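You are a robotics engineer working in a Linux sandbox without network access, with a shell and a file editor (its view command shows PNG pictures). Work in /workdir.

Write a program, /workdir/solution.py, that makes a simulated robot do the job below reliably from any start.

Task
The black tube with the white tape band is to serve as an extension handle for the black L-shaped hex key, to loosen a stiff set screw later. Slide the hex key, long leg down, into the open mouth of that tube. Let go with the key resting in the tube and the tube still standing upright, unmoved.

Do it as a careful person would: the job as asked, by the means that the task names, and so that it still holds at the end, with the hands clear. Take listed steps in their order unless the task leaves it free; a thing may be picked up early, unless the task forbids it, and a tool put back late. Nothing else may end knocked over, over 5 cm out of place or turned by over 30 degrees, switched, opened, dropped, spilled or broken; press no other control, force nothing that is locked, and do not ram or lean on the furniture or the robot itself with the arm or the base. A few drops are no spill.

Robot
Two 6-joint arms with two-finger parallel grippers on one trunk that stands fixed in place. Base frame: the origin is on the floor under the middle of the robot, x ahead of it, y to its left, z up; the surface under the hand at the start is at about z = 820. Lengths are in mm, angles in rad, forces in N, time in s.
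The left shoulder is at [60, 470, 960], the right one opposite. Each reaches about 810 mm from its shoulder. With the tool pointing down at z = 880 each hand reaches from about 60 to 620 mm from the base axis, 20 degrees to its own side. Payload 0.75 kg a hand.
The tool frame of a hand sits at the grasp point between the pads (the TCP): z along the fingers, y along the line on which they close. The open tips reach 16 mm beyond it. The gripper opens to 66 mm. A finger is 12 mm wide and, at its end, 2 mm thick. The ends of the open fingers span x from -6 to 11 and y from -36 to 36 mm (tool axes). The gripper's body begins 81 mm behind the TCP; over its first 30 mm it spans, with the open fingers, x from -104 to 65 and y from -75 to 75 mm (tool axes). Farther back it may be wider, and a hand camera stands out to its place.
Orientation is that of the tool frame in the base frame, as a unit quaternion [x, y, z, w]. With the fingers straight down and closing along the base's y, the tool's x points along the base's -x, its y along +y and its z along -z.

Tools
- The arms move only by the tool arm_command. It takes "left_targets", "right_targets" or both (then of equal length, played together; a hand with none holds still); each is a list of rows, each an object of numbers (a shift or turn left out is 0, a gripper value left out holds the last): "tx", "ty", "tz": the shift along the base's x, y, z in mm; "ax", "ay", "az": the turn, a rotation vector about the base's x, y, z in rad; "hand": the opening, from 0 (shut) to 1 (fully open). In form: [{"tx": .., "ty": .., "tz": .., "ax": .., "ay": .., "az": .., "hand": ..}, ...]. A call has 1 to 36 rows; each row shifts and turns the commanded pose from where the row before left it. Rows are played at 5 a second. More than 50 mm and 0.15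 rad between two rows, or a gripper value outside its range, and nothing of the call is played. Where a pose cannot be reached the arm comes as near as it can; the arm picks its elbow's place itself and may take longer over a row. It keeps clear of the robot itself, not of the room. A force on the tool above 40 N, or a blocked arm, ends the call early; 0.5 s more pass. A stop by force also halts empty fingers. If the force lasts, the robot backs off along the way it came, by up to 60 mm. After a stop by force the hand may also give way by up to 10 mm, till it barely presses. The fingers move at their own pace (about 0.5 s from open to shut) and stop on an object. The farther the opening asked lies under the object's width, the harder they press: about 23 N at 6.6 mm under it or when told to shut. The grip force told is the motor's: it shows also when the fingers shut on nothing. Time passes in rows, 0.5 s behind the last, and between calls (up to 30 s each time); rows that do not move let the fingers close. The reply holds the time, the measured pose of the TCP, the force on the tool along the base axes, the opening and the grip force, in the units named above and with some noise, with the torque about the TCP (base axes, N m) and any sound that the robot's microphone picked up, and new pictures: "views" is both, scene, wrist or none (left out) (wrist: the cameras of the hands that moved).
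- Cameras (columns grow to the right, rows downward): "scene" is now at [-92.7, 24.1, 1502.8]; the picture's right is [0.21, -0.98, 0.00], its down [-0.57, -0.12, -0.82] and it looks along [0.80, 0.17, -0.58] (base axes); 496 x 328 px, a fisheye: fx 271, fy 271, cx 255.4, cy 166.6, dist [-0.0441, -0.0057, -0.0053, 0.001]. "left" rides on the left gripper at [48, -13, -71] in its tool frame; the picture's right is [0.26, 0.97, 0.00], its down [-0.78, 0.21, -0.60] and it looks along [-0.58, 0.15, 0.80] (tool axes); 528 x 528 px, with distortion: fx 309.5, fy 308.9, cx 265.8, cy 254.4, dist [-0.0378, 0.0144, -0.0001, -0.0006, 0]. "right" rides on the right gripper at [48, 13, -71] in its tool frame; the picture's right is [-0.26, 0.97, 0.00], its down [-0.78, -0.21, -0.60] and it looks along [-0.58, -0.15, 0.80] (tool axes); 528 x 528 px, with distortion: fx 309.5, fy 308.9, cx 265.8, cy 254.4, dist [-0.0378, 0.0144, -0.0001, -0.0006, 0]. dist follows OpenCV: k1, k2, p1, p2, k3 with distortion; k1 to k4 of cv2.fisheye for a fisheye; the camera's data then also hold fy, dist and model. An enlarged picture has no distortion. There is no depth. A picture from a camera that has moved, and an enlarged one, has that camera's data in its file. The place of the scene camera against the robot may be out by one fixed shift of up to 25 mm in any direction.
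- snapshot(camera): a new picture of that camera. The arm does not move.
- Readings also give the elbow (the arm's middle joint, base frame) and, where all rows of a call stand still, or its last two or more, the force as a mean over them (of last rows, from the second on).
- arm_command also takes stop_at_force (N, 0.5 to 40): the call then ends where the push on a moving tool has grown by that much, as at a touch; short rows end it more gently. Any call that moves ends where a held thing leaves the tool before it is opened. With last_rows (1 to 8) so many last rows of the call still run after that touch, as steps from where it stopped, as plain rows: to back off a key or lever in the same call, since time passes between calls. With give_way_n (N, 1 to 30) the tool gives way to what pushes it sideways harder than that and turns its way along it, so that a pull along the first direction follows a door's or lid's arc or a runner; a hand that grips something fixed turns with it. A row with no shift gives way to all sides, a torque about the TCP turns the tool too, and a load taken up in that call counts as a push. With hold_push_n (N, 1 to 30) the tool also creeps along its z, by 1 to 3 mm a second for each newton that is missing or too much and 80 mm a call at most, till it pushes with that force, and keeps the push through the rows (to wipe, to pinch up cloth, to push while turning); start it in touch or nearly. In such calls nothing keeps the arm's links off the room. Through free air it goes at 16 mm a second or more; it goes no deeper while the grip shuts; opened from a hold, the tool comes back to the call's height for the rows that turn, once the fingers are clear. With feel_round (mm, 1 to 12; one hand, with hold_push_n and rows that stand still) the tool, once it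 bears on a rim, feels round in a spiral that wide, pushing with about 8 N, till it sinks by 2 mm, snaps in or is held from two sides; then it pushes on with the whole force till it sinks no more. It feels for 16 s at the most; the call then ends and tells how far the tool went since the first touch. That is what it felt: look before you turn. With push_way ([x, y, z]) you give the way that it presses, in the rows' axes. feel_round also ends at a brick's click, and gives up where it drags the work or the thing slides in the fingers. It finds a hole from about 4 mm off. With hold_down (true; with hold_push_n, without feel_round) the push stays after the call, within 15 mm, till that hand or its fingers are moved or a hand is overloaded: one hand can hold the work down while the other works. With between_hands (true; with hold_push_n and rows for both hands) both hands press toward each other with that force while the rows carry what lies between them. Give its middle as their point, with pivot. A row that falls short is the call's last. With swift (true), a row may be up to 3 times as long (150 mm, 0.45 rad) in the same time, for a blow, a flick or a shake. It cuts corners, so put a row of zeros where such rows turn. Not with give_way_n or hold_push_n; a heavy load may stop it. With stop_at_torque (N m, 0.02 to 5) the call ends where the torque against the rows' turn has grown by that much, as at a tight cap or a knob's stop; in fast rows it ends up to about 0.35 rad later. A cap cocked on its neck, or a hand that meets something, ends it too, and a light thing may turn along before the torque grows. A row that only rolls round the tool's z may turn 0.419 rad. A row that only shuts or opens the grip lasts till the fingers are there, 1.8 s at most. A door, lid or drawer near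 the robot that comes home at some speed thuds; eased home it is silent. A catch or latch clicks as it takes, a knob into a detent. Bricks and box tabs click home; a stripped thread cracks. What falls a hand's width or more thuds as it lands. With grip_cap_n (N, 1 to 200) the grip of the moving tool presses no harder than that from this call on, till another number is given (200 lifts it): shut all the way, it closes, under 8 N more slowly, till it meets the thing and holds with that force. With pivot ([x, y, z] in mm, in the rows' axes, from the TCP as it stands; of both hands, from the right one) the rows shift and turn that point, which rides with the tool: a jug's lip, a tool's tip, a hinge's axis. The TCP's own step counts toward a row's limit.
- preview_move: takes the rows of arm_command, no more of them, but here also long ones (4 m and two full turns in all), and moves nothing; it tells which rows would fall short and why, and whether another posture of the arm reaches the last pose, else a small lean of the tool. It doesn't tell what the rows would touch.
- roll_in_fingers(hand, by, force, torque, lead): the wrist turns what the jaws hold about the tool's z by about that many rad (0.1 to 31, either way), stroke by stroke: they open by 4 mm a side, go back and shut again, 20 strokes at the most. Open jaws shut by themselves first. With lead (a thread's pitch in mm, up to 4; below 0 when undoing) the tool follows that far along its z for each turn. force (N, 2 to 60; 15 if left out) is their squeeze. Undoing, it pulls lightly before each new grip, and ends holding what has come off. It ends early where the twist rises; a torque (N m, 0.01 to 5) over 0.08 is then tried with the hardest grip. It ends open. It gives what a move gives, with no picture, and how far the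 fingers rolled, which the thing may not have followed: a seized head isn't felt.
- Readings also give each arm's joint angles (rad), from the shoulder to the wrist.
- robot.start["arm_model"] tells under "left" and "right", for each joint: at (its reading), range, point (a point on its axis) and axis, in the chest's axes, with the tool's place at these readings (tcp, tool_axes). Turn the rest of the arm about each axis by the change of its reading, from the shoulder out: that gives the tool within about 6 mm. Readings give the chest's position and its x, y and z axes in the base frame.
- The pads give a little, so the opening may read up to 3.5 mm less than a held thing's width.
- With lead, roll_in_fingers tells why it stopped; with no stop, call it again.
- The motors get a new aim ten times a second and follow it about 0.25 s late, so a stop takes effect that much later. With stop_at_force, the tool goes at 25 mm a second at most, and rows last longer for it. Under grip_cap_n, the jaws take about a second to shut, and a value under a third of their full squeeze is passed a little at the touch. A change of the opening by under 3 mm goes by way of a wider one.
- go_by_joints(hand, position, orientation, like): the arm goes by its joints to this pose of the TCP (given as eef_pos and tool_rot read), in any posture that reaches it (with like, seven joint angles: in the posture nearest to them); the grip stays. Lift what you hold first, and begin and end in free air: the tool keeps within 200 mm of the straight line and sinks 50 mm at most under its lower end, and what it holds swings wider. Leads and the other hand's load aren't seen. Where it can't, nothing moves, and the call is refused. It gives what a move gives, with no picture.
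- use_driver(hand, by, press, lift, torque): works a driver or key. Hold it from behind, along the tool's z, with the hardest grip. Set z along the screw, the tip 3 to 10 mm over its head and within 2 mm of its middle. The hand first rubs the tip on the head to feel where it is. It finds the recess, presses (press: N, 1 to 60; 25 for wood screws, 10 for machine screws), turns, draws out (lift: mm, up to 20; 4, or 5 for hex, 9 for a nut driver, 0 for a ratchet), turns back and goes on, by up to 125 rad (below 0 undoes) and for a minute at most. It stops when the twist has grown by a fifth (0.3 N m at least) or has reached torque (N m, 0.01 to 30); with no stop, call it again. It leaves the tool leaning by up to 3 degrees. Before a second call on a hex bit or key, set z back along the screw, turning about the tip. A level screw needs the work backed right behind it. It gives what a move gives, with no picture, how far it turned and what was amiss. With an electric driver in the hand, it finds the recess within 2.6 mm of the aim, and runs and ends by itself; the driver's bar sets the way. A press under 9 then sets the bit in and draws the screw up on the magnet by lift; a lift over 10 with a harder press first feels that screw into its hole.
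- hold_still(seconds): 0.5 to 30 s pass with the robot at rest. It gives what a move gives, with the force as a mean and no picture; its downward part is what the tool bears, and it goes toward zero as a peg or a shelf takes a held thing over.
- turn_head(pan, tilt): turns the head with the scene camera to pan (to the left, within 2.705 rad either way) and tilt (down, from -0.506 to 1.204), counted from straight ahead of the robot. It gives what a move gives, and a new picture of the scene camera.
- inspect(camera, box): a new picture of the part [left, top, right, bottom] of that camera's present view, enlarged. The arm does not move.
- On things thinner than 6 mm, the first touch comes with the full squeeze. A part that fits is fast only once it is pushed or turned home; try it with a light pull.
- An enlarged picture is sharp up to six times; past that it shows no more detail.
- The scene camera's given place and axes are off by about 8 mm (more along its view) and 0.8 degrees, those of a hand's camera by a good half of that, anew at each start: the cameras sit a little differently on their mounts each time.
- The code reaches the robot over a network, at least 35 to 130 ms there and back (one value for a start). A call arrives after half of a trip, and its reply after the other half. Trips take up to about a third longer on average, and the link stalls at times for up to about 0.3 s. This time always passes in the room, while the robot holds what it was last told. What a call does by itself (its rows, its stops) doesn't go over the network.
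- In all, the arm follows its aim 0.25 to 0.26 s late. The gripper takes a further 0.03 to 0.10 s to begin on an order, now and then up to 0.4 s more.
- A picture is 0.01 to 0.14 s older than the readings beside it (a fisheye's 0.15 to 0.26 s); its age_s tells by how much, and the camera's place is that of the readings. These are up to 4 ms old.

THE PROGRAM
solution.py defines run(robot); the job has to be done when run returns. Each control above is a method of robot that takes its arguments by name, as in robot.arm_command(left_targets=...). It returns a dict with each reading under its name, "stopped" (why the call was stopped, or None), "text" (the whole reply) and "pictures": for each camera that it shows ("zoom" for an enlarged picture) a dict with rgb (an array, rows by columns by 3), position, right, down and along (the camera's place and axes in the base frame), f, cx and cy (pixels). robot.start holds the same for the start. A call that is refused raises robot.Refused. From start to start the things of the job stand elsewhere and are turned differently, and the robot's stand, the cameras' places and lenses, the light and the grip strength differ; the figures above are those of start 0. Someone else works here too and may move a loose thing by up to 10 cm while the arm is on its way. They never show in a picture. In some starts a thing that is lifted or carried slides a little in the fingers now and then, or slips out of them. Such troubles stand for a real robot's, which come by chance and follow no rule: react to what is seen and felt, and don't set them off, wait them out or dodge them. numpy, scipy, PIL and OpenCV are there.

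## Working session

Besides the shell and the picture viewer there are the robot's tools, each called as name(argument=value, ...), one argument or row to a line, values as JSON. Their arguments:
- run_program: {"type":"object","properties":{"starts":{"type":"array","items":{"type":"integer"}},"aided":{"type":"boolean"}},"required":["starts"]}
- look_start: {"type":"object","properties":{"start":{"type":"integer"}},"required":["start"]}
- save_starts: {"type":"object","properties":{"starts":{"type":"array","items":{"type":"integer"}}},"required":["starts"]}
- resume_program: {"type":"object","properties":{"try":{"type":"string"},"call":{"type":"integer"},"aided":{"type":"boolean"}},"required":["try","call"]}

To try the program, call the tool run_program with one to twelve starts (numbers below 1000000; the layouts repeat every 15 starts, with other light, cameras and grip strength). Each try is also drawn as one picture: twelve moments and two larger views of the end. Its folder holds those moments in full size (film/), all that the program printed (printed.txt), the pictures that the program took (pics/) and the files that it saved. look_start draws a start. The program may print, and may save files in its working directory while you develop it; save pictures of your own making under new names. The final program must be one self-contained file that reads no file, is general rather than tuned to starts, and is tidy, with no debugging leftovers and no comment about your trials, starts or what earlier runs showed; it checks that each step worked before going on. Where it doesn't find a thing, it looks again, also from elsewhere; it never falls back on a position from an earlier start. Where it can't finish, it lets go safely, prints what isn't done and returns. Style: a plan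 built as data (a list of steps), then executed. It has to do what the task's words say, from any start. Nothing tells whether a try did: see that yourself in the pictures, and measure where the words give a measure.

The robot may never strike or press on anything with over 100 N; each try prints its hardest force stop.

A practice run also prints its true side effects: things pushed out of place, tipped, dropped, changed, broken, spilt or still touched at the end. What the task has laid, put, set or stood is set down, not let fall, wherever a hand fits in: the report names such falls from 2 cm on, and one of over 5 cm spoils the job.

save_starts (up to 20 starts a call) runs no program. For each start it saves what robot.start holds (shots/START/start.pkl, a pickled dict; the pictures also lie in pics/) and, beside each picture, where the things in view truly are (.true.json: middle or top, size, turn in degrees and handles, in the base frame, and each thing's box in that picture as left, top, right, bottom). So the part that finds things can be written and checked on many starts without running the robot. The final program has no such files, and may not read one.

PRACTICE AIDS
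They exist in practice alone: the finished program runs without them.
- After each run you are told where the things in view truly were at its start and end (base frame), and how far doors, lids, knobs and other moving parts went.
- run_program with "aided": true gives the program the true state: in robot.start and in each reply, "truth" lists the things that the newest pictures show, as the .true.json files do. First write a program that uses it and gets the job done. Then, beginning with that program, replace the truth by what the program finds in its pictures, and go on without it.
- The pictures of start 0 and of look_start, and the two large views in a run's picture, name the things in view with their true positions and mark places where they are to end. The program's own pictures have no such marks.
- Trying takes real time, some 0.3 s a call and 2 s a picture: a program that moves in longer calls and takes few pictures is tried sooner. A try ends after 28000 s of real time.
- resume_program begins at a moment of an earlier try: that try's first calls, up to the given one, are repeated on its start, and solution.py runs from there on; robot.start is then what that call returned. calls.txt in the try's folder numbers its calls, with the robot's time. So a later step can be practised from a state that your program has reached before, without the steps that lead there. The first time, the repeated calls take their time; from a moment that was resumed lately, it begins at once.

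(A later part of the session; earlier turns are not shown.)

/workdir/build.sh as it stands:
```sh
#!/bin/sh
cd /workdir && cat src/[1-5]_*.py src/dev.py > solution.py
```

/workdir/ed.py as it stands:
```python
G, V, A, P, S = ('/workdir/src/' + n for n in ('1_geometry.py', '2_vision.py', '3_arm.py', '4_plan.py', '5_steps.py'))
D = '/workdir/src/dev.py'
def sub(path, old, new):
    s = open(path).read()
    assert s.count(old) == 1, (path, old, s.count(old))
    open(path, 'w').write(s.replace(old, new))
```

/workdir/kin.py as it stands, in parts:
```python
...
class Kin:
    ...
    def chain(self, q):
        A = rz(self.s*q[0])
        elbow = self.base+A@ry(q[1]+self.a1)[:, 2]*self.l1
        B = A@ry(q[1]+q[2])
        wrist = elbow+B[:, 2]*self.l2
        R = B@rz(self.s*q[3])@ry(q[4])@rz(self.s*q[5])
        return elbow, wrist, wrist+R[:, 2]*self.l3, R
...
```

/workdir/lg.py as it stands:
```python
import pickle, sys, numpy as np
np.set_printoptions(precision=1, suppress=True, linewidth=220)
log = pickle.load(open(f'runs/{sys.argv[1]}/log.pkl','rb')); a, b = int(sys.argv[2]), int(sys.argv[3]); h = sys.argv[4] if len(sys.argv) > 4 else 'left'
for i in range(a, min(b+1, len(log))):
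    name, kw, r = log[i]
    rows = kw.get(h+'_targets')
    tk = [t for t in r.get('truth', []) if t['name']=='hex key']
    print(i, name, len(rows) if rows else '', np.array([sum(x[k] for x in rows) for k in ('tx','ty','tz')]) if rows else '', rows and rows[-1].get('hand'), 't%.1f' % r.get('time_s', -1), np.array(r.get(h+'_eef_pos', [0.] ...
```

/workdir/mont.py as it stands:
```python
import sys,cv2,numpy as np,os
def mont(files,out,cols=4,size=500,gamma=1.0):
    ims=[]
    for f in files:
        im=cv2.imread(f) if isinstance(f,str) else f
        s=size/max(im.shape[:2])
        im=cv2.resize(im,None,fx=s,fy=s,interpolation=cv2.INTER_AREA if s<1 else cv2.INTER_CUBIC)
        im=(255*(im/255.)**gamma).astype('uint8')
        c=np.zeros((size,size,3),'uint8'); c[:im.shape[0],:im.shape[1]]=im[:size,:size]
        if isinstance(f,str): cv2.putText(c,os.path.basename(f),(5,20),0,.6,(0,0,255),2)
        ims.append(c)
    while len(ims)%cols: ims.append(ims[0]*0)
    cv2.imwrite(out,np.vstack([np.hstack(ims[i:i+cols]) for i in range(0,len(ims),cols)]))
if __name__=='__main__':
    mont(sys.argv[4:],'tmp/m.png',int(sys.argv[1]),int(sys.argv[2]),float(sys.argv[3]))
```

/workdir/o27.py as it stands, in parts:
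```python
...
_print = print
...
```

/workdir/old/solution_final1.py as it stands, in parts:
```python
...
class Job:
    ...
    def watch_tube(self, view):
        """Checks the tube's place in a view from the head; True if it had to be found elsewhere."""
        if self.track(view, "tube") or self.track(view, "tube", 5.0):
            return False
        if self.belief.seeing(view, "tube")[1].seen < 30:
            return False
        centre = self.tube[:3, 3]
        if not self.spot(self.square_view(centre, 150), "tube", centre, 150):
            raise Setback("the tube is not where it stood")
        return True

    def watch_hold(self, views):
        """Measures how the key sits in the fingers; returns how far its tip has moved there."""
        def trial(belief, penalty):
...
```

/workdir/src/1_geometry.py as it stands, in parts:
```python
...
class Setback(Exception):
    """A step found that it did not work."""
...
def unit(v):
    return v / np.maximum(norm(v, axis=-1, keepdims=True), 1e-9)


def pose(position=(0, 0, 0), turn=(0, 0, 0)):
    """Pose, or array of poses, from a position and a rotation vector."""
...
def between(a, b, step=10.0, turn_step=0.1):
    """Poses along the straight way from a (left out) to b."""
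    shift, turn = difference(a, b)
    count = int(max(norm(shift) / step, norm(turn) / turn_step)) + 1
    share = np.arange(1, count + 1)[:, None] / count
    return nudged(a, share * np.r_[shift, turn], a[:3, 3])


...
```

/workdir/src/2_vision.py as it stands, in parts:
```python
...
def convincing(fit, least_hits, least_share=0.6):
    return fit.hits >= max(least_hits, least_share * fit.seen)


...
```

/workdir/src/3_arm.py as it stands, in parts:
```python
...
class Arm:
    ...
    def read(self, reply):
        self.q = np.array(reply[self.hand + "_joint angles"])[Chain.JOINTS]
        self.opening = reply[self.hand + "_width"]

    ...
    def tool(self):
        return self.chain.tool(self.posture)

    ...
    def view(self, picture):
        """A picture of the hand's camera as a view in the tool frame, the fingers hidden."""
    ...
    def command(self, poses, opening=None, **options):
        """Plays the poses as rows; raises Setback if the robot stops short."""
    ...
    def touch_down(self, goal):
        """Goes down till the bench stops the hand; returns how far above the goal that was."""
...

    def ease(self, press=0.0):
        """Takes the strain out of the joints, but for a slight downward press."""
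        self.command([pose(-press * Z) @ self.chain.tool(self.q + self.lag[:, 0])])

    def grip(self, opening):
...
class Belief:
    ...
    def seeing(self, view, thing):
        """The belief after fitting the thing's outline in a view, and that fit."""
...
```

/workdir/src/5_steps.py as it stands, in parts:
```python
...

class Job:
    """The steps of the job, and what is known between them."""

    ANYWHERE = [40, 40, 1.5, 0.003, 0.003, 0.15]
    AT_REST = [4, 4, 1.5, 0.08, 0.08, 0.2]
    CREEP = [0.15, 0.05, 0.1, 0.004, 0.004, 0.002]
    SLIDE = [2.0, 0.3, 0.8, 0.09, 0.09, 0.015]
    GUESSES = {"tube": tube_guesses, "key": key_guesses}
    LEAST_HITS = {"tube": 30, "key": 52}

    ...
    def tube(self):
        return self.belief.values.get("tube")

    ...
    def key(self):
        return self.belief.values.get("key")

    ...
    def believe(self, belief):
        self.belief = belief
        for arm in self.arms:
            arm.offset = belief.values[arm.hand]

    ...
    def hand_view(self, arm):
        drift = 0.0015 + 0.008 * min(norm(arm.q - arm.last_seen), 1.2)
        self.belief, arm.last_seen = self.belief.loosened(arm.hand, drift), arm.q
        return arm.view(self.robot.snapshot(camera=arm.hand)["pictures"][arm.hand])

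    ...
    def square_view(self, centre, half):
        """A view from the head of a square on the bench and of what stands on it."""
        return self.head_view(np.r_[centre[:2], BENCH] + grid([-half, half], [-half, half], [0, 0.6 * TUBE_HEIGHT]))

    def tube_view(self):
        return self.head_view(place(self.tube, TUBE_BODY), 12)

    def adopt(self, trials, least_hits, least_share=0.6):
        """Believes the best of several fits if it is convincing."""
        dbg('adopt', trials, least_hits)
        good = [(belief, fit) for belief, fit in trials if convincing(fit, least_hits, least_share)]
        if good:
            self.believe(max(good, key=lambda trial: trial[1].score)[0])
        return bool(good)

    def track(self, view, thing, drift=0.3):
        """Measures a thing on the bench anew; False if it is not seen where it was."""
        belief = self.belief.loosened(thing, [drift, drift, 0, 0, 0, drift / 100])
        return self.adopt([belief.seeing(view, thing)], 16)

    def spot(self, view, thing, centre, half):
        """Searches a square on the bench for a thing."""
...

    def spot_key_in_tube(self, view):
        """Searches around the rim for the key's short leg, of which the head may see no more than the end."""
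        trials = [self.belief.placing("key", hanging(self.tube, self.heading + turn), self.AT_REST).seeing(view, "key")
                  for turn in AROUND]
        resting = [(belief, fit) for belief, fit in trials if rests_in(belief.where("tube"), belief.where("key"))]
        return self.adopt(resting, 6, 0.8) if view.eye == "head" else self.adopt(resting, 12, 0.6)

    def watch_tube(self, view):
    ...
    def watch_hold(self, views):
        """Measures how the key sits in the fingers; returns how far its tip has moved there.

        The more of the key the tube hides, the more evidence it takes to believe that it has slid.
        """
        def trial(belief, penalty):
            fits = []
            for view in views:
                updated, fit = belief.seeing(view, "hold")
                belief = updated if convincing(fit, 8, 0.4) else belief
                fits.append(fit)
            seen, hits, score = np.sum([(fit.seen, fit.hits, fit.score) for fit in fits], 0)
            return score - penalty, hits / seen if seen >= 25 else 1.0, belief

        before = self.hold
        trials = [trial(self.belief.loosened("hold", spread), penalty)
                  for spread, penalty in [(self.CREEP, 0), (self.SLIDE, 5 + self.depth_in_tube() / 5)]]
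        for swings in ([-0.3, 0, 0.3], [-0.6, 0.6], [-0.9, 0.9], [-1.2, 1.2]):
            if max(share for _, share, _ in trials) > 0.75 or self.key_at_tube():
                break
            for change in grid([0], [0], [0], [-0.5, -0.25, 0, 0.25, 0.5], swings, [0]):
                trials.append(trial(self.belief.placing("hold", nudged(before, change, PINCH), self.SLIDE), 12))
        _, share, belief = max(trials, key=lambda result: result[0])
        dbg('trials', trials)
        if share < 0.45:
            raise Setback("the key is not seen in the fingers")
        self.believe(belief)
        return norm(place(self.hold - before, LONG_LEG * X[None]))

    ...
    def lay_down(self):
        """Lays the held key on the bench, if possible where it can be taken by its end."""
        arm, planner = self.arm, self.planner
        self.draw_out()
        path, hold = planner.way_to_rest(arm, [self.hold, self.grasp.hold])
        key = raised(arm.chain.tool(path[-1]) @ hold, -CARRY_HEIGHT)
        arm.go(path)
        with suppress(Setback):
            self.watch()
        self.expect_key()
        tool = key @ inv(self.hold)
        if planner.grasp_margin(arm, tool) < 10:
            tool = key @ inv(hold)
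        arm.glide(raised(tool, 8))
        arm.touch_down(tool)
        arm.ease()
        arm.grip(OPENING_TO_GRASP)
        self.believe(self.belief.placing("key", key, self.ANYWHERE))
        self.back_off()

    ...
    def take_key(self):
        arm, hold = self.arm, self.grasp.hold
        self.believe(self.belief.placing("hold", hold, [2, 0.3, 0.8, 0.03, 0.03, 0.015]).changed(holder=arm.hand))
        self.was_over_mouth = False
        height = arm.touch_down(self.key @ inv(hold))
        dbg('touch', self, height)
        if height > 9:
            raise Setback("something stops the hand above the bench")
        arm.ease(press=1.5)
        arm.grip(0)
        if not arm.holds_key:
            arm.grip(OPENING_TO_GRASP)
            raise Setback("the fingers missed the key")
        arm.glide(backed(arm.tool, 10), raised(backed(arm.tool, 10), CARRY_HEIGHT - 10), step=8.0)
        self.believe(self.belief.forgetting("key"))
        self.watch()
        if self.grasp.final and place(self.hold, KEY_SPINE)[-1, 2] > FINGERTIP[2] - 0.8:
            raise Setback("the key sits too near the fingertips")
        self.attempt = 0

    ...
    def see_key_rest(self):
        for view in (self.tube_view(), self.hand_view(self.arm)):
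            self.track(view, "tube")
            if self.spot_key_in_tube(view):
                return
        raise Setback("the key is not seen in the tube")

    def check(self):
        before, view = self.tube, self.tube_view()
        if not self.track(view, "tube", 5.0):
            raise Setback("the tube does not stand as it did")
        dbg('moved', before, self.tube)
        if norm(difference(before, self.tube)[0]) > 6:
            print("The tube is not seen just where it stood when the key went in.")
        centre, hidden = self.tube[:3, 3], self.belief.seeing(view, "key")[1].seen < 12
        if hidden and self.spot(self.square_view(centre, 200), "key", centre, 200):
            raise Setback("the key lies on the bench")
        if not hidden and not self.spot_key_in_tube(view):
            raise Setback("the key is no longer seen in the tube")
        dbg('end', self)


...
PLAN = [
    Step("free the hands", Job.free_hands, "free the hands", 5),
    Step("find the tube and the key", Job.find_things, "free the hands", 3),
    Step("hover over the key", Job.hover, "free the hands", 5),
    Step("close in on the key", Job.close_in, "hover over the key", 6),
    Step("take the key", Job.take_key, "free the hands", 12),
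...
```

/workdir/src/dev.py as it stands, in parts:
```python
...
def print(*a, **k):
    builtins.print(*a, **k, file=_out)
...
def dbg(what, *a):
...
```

```bash
cd /workdir && tail -42 runs/036_start75/out.txt | cut -c1-150 | head -24; ls runs/036_start75/sees | tail -22 | tr '\n' ' '; echo; grep -n "watch\|Setb\|steer" runs/036_start76/out.txt runs/036_start78/out.txt -h| cut -c1-140; grep -h "Setb\|take err\|touch\|hover " runs/036_start87/out.txt | grep -v STEP | cut -c1-140
```

```text
96    fit6 14/32 0.44 15
Setback at 'check the result': the key is no longer seen in the tube.
96 t135 STEP free the hands
96 t135 STEP find the tube and the key
98    fit30 98/100 0.98 1
99    fit6 14/32 0.44 16
108    fit6 14/31 0.45 16
110    fit12 0/0 0.00 16
117    fit12 18/25 0.72 16
117 found key [445.2 -88.8 930.6] tube [427.5 -87.9] true None None
117 t169 STEP move the hands clear
118 t176 STEP check the result
119 tube shift [-0.1  0.   0.1]
119    fit6 13/29 0.45 16
Setback at 'check the result': the key is no longer seen in the tube.
119 t176 STEP free the hands
119 t176 STEP find the tube and the key
121    fit30 98/100 0.98 1
122    fit6 13/29 0.45 16
131    fit6 14/30 0.47 16
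133    fit12 0/0 0.00 16
140    fit12 16/23 0.70 16
140 found key [443.5 -88.4 930.4] tube [426.9 -87.9] true None None
140 t208 STEP move the hands clear
108_head.jpg 110_left.jpg 112_left.jpg 114_left.jpg 117_right.jpg 119_head.jpg 121_head.jpg 122_head.jpg 131_head.jpg 133_left.jpg 135_left.jpg 137_left.jpg 140_right.jpg 142_head.jpg 144_head.jpg 145_head.jpg 154_head.jpg 156_left.jpg 158_left.jpg 160_left.jpg 163_right.jpg 165_head.jpg 
10:Setback at 'close in on the key': the key has been moved.
20:43 t58 watch - hyp 0/2 0.96 (122 117) w4.5 grip [17.1 -0.1 12.4] roll 0.0 piv -168.4 e-t [0. 0. 0.] tilt 0 None
22:46 t64 watch - hyp 0/2 0.97 (132 127) w4.5 grip [17.1 -0.1 12.5] roll 0.0 piv -168.6 e-t [0. 0. 0.] tilt 0 None
30:70 t92 watch - hyp 0/2 1.00 (144 140) w4.3 grip [ 3.6 -0.1 14.2] roll -0.4 piv -0.3 e-t [0. 0. 0.] tilt 1 None
33:73 t101 watch T hyp 0/2 0.93 (128 124) w4.3 grip [ 3.7 -0.1 14.3] roll -0.6 piv -0.5 e-t [0. 0. 0.] tilt 89 None
35:76 t104 watch T hyp 0/2 0.81 (110 108) w4.3 grip [ 3.5 -0.  14.6] roll -0.5 piv -1.1 e-t [0. 0. 0.] tilt 90 None
37:79 t109 watch - hyp 0/17 0.74 (100 98) w4.3 grip [ 3.5 -0.  14.7] roll -0.4 piv -1.3 e-t [0. 0. 0.] tilt 90 None
38:     steer 114.1 [-2.4  0.4  6.1] [-1.1 -0.7]
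40:82 t117 watch - hyp 0/2 0.62 (60 54) w4.3 grip [ 3.5 -0.  14.6] roll -0.5 piv -1.4 e-t [0. 0. 0.] tilt 90 None
41:     steer 66 [-1.6  0.1 -3.1] [-1.2  0. ]
42:85 t119 watch T hyp 0/2 0.55 (28 16) w4.3 grip [ 3.6 -0.1 14.2] roll -0.6 piv -1.3 e-t [0. 0. 0.] tilt 90 None
43:     steer 24 [-1.7  0.4  1.7] [-1.4  0.6]
44:88 t121 watch T hyp 0/2 1.00 (11 -10) w4.3 grip [ 3.5 -0.1 14.2] roll -0.6 piv -1.3 e-t [0. 0. 0.] tilt 90 None
45:     steer 2.5 [-0.6  0.8 -1.3] [-1.2  1.2]
13:26 t33 watch - hyp 0/2 0.99 (144 139) w4.2 grip [ 4.   0.  13.8] roll -0.2 piv 0.2 e-t [0. 0. 0.] tilt 0 None
16:29 t41 watch - hyp 1/2 0.85 (113 120) w4.2 grip [ 4.3 -0.  13.7] roll 3.7 piv 0.4 e-t [0. 0. 0.] tilt 87 None
18:32 t45 watch T hyp 1/2 0.95 (123 135) w4.2 grip [ 4.2 -0.  14. ] roll 7.4 piv 0.4 e-t [0. 0. 0.] tilt 87 None
20:35 t50 watch - hyp 15/17 0.97 (34 105) w3.8 grip [ 4.2 -0.  13.6] roll 28.2 piv 3.2 e-t [0. 0. 0.] tilt 69 None
21:Setback at 'aim at the mouth': the tube or the key has moved.
23:38 t57 watch T hyp 0/2 0.99 (152 147) w3.8 grip [ 4.2 -0.  13.6] roll 28.6 piv 3.2 e-t [0. 0. 0.] tilt 90 None
25:41 t63 watch - hyp 0/2 0.94 (145 140) w3.8 grip [ 4.2 -0.  13.6] roll 28.7 piv 3.2 e-t [0. 0. 0.] tilt 90 None
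26:     steer 114.1 [ 3.5  0.8 -3.1] [2.  0.7]
27:44 t65 watch T hyp 0/2 0.96 (143 139) w3.8 grip [ 4.2 -0.  13.5] roll 28.8 piv 3.1 e-t [0. 0. 0.] tilt 90 None
28:     steer 114.1 [ 0.6 -0.4 -4.5] [-0.2 -0.1]
30:47 t67 watch T hyp 0/2 0.87 (89 79) w3.8 grip [ 4.2 -0.  13.4] roll 28.9 piv 3.2 e-t [0. 0. 0.] tilt 90 None
31:     steer 66 [ 0.1 -0.3  0.9] [-0.  -0.3]
32:50 t70 watch T hyp 0/2 0.88 (49 33) w3.8 grip [ 4.3 -0.  13.2] roll 29.0 piv 3.3 e-t [0. 0. 0.] tilt 90 None
33:     steer 24 [-1.2 -0.7  2.2] [-0.1 -1.3]
34:53 t72 watch T hyp 0/2 1.00 (29 7) w3.8 grip [ 4.3 -0.  13. ] roll 29.1 piv 3.3 e-t [0. 0. 0.] tilt 90 None
35:     steer 2.5 [1.2 0.5 3.8] [1.7 0.3]
11 hover left direct head hand [457.  65.] tube [ 406. -184.] true None None
Setback at 'close in on the key': the key has been moved.
19 hover left direct head NOHAND [499.   2.] tube [ 405. -184.] true None None
23 hover left shift head hand [500.   1.] tube [ 406. -185.] true None None
37 take err [-2.   1.6  7.3] off [ 0.5 -0.2  0.3  0.2 -0.8 -2.2]
38 touch [1.5 0.9 0.2]
Setback at 'take the key': the fingers missed the key.
49 hover left shift head hand [509.  -7.] tube [ 415. -193.] true None None
57 take err [-1.6  1.5  7.3] off [ 0.5 -0.2  0.4  0.  -1.1 -2.2]
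58 touch [ 1.2  0.5 -0.1]
76 hover left direct head hand [470.  -8.] tube [ 415. -194.] true None None
84 take err [0.4 0.  8.2] off [ 0.6 -0.2  0.5 -0.1 -1.6 -2. ]
85 touch [ 0.5  1.5 -0.3]
Setback at 'take the key': the fingers missed the key.
96 hover left direct head hand [465.  -2.] tube [ 416. -195.] true None None
107 take err [-0.9  0.5  6.7] off [ 0.7 -0.2  0.5 -0.2 -1.8 -1.9]
109 touch [-0.6  0.5  0.5]
```

```bash
cd /workdir && R=runs/036_start75/sees; ls $R | tr '\n' ' '; grep -n "fit6\|fit12\|STEP see\|STEP let" runs/036_start75/out.txt | head -8; python mont.py 3 600 1 $R/119_head.jpg $R/122_head.jpg $R/117_right.jpg runs/036_start76/sees/085_*.jpg runs/036_start76/sees/082_[lr]*.jpg
```

```text
007_head.jpg 010_head.jpg 010_left.jpg 011_head.jpg 011_left.jpg 014_head.jpg 015_left.jpg 018_left.jpg 021_left.jpg 028_head.jpg 028_left.jpg 035_head.jpg 038_head.jpg 038_left.jpg 039_head.jpg 039_left.jpg 042_head.jpg 043_left.jpg 046_head.jpg 046_left.jpg 047_head.jpg 047_left.jpg 050_head.jpg 050_left.jpg 051_head.jpg 051_left.jpg 054_head.jpg 055_left.jpg 057_left.jpg 061_left.jpg 068_head.jpg 068_left.jpg 072_head.jpg 072_left.jpg 075_head.jpg 075_left.jpg 078_head.jpg 078_left.jpg 081_head.jpg 081_left.jpg 084_head.jpg 084_left.jpg 087_head.jpg 087_left.jpg 090_head.jpg 090_left.jpg 094_head.jpg 094_left.jpg 096_head.jpg 098_head.jpg 099_head.jpg 108_head.jpg 110_left.jpg 112_left.jpg 114_left.jpg 117_right.jpg 119_head.jpg 121_head.jpg 122_head.jpg 131_head.jpg 133_left.jpg 135_left.jpg 137_left.jpg 140_right.jpg 142_head.jpg 144_head.jpg 145_head.jpg 154_head.jpg 156_left.jpg 158_left.jpg 160_left.jpg 163_right.jpg 165_head.jpg 55:90 t120 STEP let go
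56:92 t124 STEP see that the key stays
57:94    fit6 15/36 0.42 13
58:94    fit12 30/30 1.00 14
62:96    fit6 14/32 0.44 15
67:99    fit6 14/32 0.44 16
68:108    fit6 14/31 0.45 16
69:110    fit12 0/0 0.00 16
```

View /workdir/tmp/m.png

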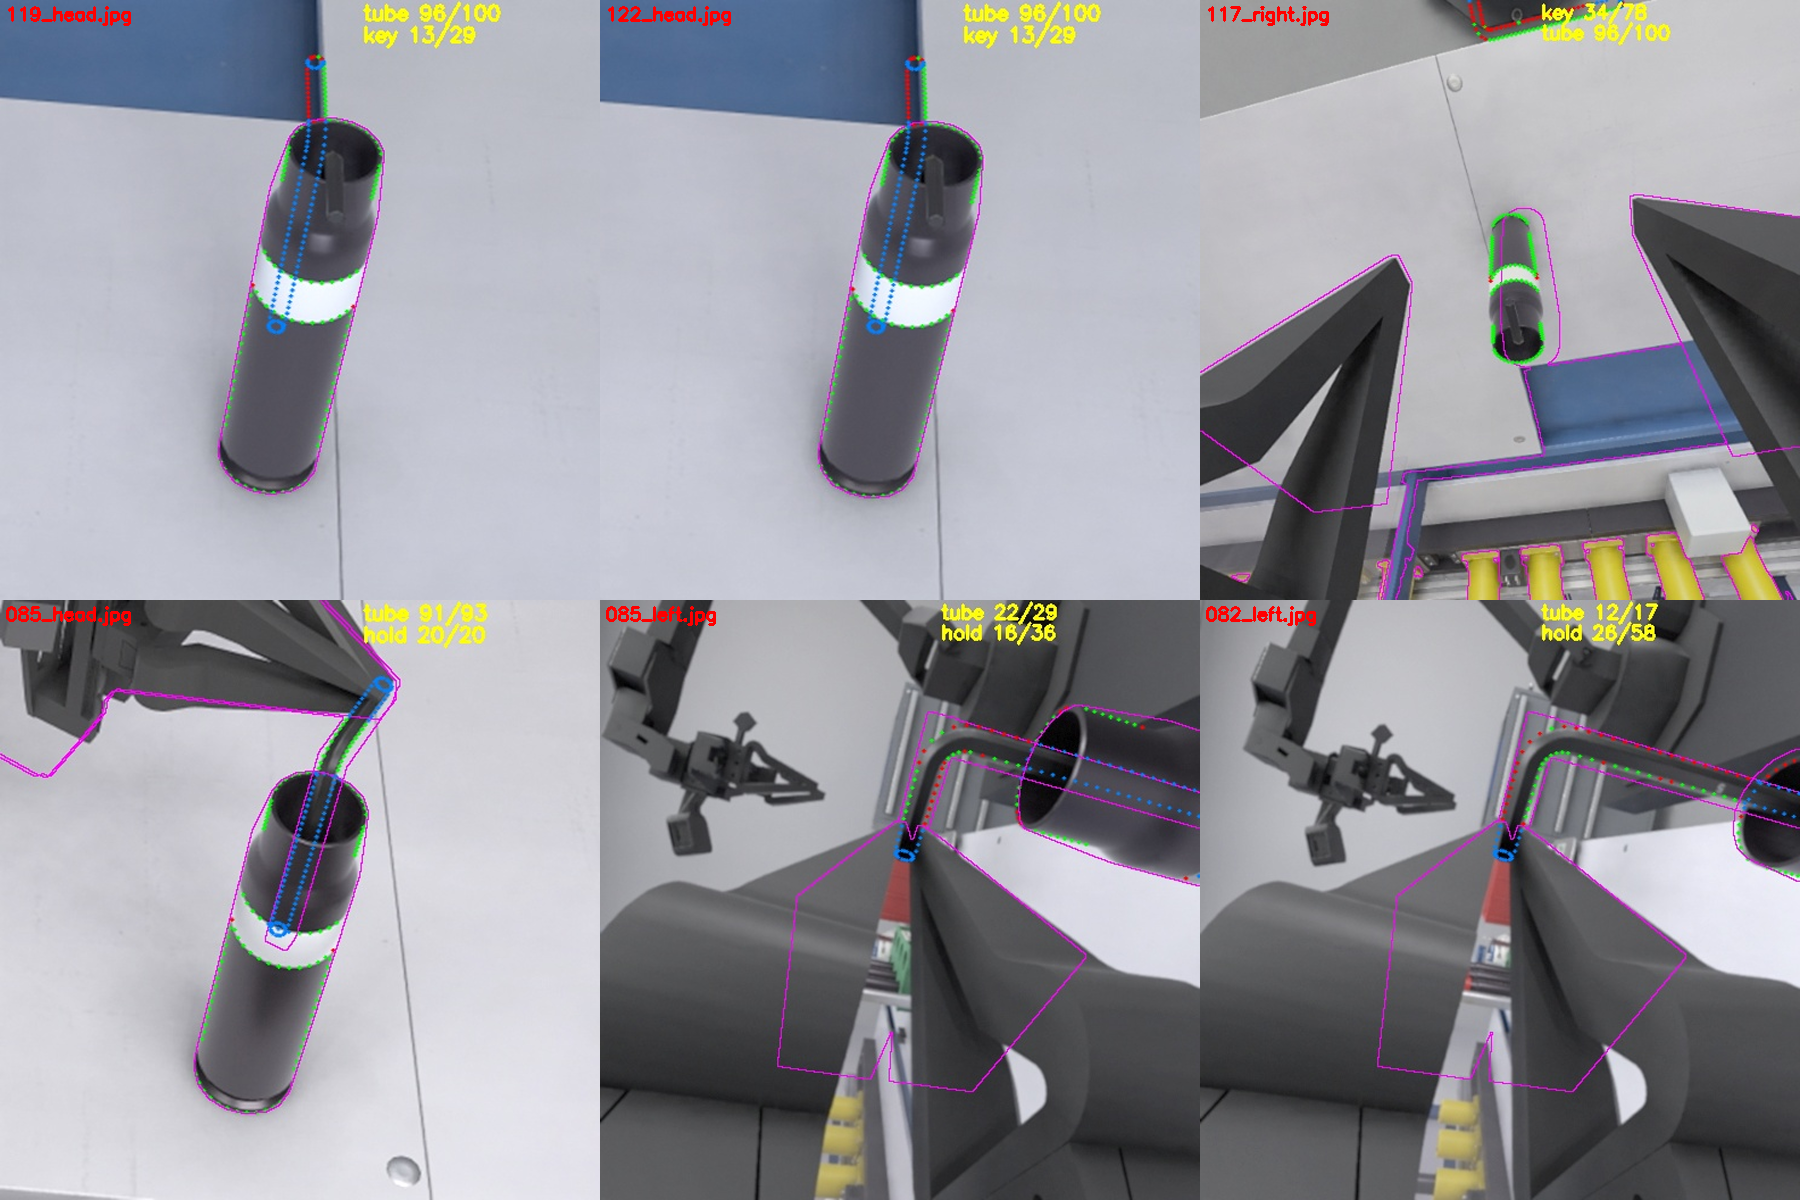

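```bash
cd /workdir && python lg.py 036_start87 36 43 | cut -c1-220; python lg.py 036_start87 83 90 | cut -c1-220; python lg.py 036_start87 106 113 | cut -c1-220; grep -c "missed the key" runs/0{27,28,29,31,32,36}_*/{out,printed}.txt 2>/dev/null | grep -v ":0"; cat > tmp/dbg75.py <<'EOF'
import sys; sys.argv = ['', 'x', '036_start75']
src = open('o27.py').read()
head, tail = src.split("_print = print")
exec(head)
_c = Job.check
def check(self):
    rel = inv(self.tube) @ self.key; view = self.tube_view(); RB.i -= 1
    _print('key rel', rel[:3, 3], rel[:3, 1], 'sd', np.sqrt(np.diag(self.belief.cov))[24:30])
    b, f = self.belief.seeing(view, 'key'); _print(f.seen, f.hits, f.mean)
    raise KeyboardInterrupt
PLAN[-1] = PLAN[-1]._replace(action=check)
exec("_print = print" + tail)
EOF
python tmp/dbg75.py
```

```text
36 arm_command 2 [ -1.9   1.8 -22.9] None t50.7 [523.4  43.  843.3] F [-21.3  20.8  -0.2] w 18.1 0.0 [] [] 
37 snapshot   None t-1.0 [0.] F [0.] w None None [] [] 
38 arm_command 4 [  2.5  -2.7 -10.2] None t52.5 [526.1  40.3 835.7] F [-6.   6.2  4.8] w 17.9 0.1 [] [] 
39 arm_command 1 [ 1.4 -1.7 12.6] None t53.3 [527.9  38.7 840.8] F [-17.2  15.9  -2.5] w 17.8 0.0 [] [] 
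40 arm_command 2 [0. 0. 0.] 0.0 t54.5 [527.9  38.7 841.1] F [-10.5  10.8  -1.2] w 0.0 24.9 [] [] 
41 arm_command 2 [0. 0. 0.] 0.2727272727272727 t56.5 [526.9  38.  840.7] F [ 8.2 -7.8  0.5] w 17.7 0.1 [] [] 
42 arm_command 8 [-12.9   4.   79.3] None t58.7 [515.7  44.6 898.5] F [ 1.3 -0.3 -7.5] w 17.7 0.2 [] [] 
43 arm_command 35 [-264.3  412.6  147.1] None t66.3 [ 255.5  452.8 1079.2] F [ 9.7 -1.8  4.5] w 17.7 0.0 [] [] 
83 arm_command 3 [ 3.  -2.5  3.3] None t114.4 [439.7  32.5 845. ] F [ 21.1 -23.3  -0.8] w 18.1 0.1 [] [] 
84 snapshot   None t-1.0 [0.] F [0.] w None None [] [] 
85 arm_command 4 [ -2.6   2.8 -33.1] None t116.0 [440.4  31.5 836.8] F [ 6.6 -8.1 10.7] w 17.9 0.1 [] [] 
86 arm_command 1 [ 3.5 -3.4 15.8] None t116.9 [443.2  28.1 844.3] F [ 5.9 -7.1  3.2] w 18.6 0.0 [] [] 
87 arm_command 2 [0. 0. 0.] 0.0 t118.1 [443.   27.9 843.2] F [-3.2  3.1  0.1] w 0.0 24.0 [] [] 
88 arm_command 2 [0. 0. 0.] 0.2727272727272727 t119.8 [442.4  29.2 841.1] F [-13.3  14.9  -2.8] w 17.9 0.0 [] [] 
89 arm_command 7 [ 0.1  1.  57. ] None t121.8 [442.4  29.3 902.2] F [-17.8  20.1  -3.7] w 17.9 0.1 [] [] 
90 arm_command 29 [-191.9  424.7  168.8] None t128.2 [ 254.4  452.3 1077.2] F [ 8.8 -2.   7. ] w 17.9 0.1 [] [] 
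106 arm_command 2 [-0.8  0.9 -0.9] None t148.1 [435.1  42.1 843.7] F [-7.1  7.1  1.9] w 17.9 0.0 [] [] 
107 snapshot   None t-1.0 [0.] F [0.] w None None [] [] 
108 arm_command 4 [  2.1   0.2 -10. ] None t149.7 [436.4  41.5 836.7] F [ 0.2 -1.4  7.7] w 17.9 0.1 [] [] 
109 arm_command 3 [ 0. -0. -2.] None t150.9 [436.5  41.4 836.7] F [ 2.5 -2.9 10. ] w 17.8 0.1 [] [] 
110 arm_command 1 [ 0.5 -3.   9.6] None t151.7 [436.5  41.4 836.7] F [-11.9  12.1  -0.9] w 17.8 0.1 [] [] 
111 arm_command 2 [0. 0. 0.] 0.0 t152.9 [436.6  41.3 836.9] F [-9.4 11.8  0.3] w 4.4 33.2 [] [] 
112 arm_command 7 [ 0.5 -1.3 44.3] None t154.9 [435.7  41.1 859.7] F [-1.8  2.9 -7.9] w 4.4 33.4 [] [] 
113 snapshot   None t-1.0 [0.] F [0.] w None None [] [] 
runs/032_start84/printed.txt:1
runs/036_start87/out.txt:2
key rel [ -7.32  -3.31 154.05] [-0.93 -0.36  0.05] sd [3.15 3.59 1.11 0.07 0.03 0.06]
15 0 [0. 0. 0. 0. 0. 0.]
```

```bash
cd /workdir && cat > o29.py <<'EOF'
import pickle, glob, sys, numpy as np
rows = []
for f in sorted(sum([glob.glob(f'runs/{r}_*/log.pkl') for r in sys.argv[1:]], [])):
    log = pickle.load(open(f, 'rb'))
    for i, (name, kw, r) in enumerate(log):
        if name != 'arm_command': continue
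        h = 'left' if 'left_targets' in kw else 'right'; t = kw[h+'_targets']
        if t[0].get('hand') == 0 and len(t) == 2 and log[i-1][0] == log[i-2][0] == 'arm_command':
            e = log[i-1][1][h+'_targets']; z = [log[j][2][h+'_eef_pos'][2] for j in (i-2, i-1, i)]
            xy = np.linalg.norm(np.subtract(log[i][2][h+'_eef_pos'], log[i-2][2][h+'_eef_pos'])[:2])
            rows.append((sum(x['tz'] for x in e), len(e), z[1]-z[0], z[2]-z[0], xy, r[h+'_width'], f[5:16], i))
A = np.array([r[:6] for r in rows]); print(len(A), 'cmd', np.percentile(A[:, 0], [0, 25, 50, 75, 100]).round(1), 'rise', np.percentile(A[:, 2], [50, 75, 90, 100]).round(1), 'after grip', np.percentile(A[:, 3], [50, 75, 90, 100]).round(1), 'xy', np.percentile(A[:, 4], [50, 90, 100]).round(1))
for r in rows:
    if r[3] > 1: print(np.round(r[:6], 1), *r[6:])
EOF
python o29.py 027 028 029 034 036
```

```text
84 cmd [ 5.6 10.  11.1 12.8 19.1] rise [0.1 0.2 0.3 7.5] after grip [0.1 0.2 0.4 6.4] xy [0.4 1.4 4.4]
[16.6  1.   0.3  4.4  1.7  4.3] 036_start76 67
[12.6  1.   5.1  5.4  2.4  0. ] 036_start87 40
[15.8  1.   7.5  6.4  4.4  0. ] 036_start87 87
```

```bash
cd /workdir && python - <<'EOF'
from ed import *
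sub(A, '''    def ease(self, press=0.0):
        """Takes the strain out of the joints, but for a slight downward press."""
        self.command([pose(-press * Z) @ self.chain.tool(self.q + self.lag[:, 0])])
''', '''    def land(self, goal):
        """Touches down and slowly takes most of the strain out of the joints; returns the height above the goal."""
        height = self.touch_down(goal)
        self.command(between(self.told, pose(-1.5 * Z) @ self.chain.tool(self.q + self.lag[:, 0]), 2.5))
        risen = self.tool[2, 3] - goal[2, 3] - height
        return height if risen < 1 else self.touch_down(goal)
''')
sub(S, '''        arm.touch_down(tool)
        arm.ease()
''', '''        arm.land(tool)
''')
sub(S, "height = arm.touch_down(self.key @ inv(hold))", "height = arm.land(self.key @ inv(hold))")
sub(S, "        arm.ease(press=1.5)\n", "")
sub(S, '''        centre, hidden = self.tube[:3, 3], self.belief.seeing(view, "key")[1].seen < 12
        if hidden and self.spot(self.square_view(centre, 200), "key", centre, 200):
            raise Setback("the key lies on the bench")
        if not hidden and not self.spot_key_in_tube(view):
            raise Setback("the key is no longer seen in the tube")
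''', '''        centre = self.tube[:3, 3]
        black_on_black = self.key[:2, 1] @ unit(self.head.camera[:2, 3] - centre[:2]) > 0.6
        if black_on_black and self.spot(self.square_view(centre, 200), "key", centre, 200):
            raise Setback("the key lies on the bench")
        if not black_on_black and not self.spot_key_in_tube(view):
            raise Setback("the key is no longer seen in the tube")
''')
sub(S, '''    def spot_key_in_tube(self, view):''', '''    def spot_key_in_tube(self, view, least_share=0.8):''')
sub(S, '''        return self.adopt(resting, 6, 0.8) if view.eye == "head" else self.adopt(resting, 12, 0.6)
''', '''        return self.adopt(resting, 6 if view.eye == "head" else 12, least_share)
''')
sub(S, '''        for view in (self.tube_view(), self.hand_view(self.arm)):
            self.track(view, "tube")
            if self.spot_key_in_tube(view):
''', '''        for view, least_share in [(self.tube_view(), 0.8), (self.hand_view(self.arm), 0.6)]:
            self.track(view, "tube")
            if self.spot_key_in_tube(view, least_share):
''')
sub(S, '''            return score - penalty, hits / seen if seen >= 25 else 1.0, belief
''', '''            share = hits / seen if seen >= 25 else 1.0
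            confirmed = share > 0.45 or any(convincing(fit, 15, 0.85) for fit in fits)
            return Trial(score - penalty, share, belief, confirmed)
''')
sub(S, "if max(share for _, share, _ in trials) > 0.75 or", "if max(result.share for result in trials) > 0.75 or")
sub(S, '''        _, share, belief = max(trials, key=lambda result: result[0])
        dbg('trials', trials)
        if share < 0.45:
            raise Setback("the key is not seen in the fingers")
        self.believe(belief)
''', '''        best = max(trials, key=lambda result: result.score)
        dbg('trials', trials)
        if not best.confirmed:
            raise Setback("the key is not seen in the fingers")
        self.believe(best.belief)
''')
sub(S, '''class Job:
''', '''Trial = namedtuple("Trial", "score share belief confirmed")


class Job:
''')
EOF
grep -n "ease\|touch_down" src/*.py | grep -v "^src/t_"; ./build.sh
```

```text
src/3_arm.py:129:    def touch_down(self, goal):
src/3_arm.py:141:        height = self.touch_down(goal)
src/3_arm.py:144:        return height if risen < 1 else self.touch_down(goal)
```

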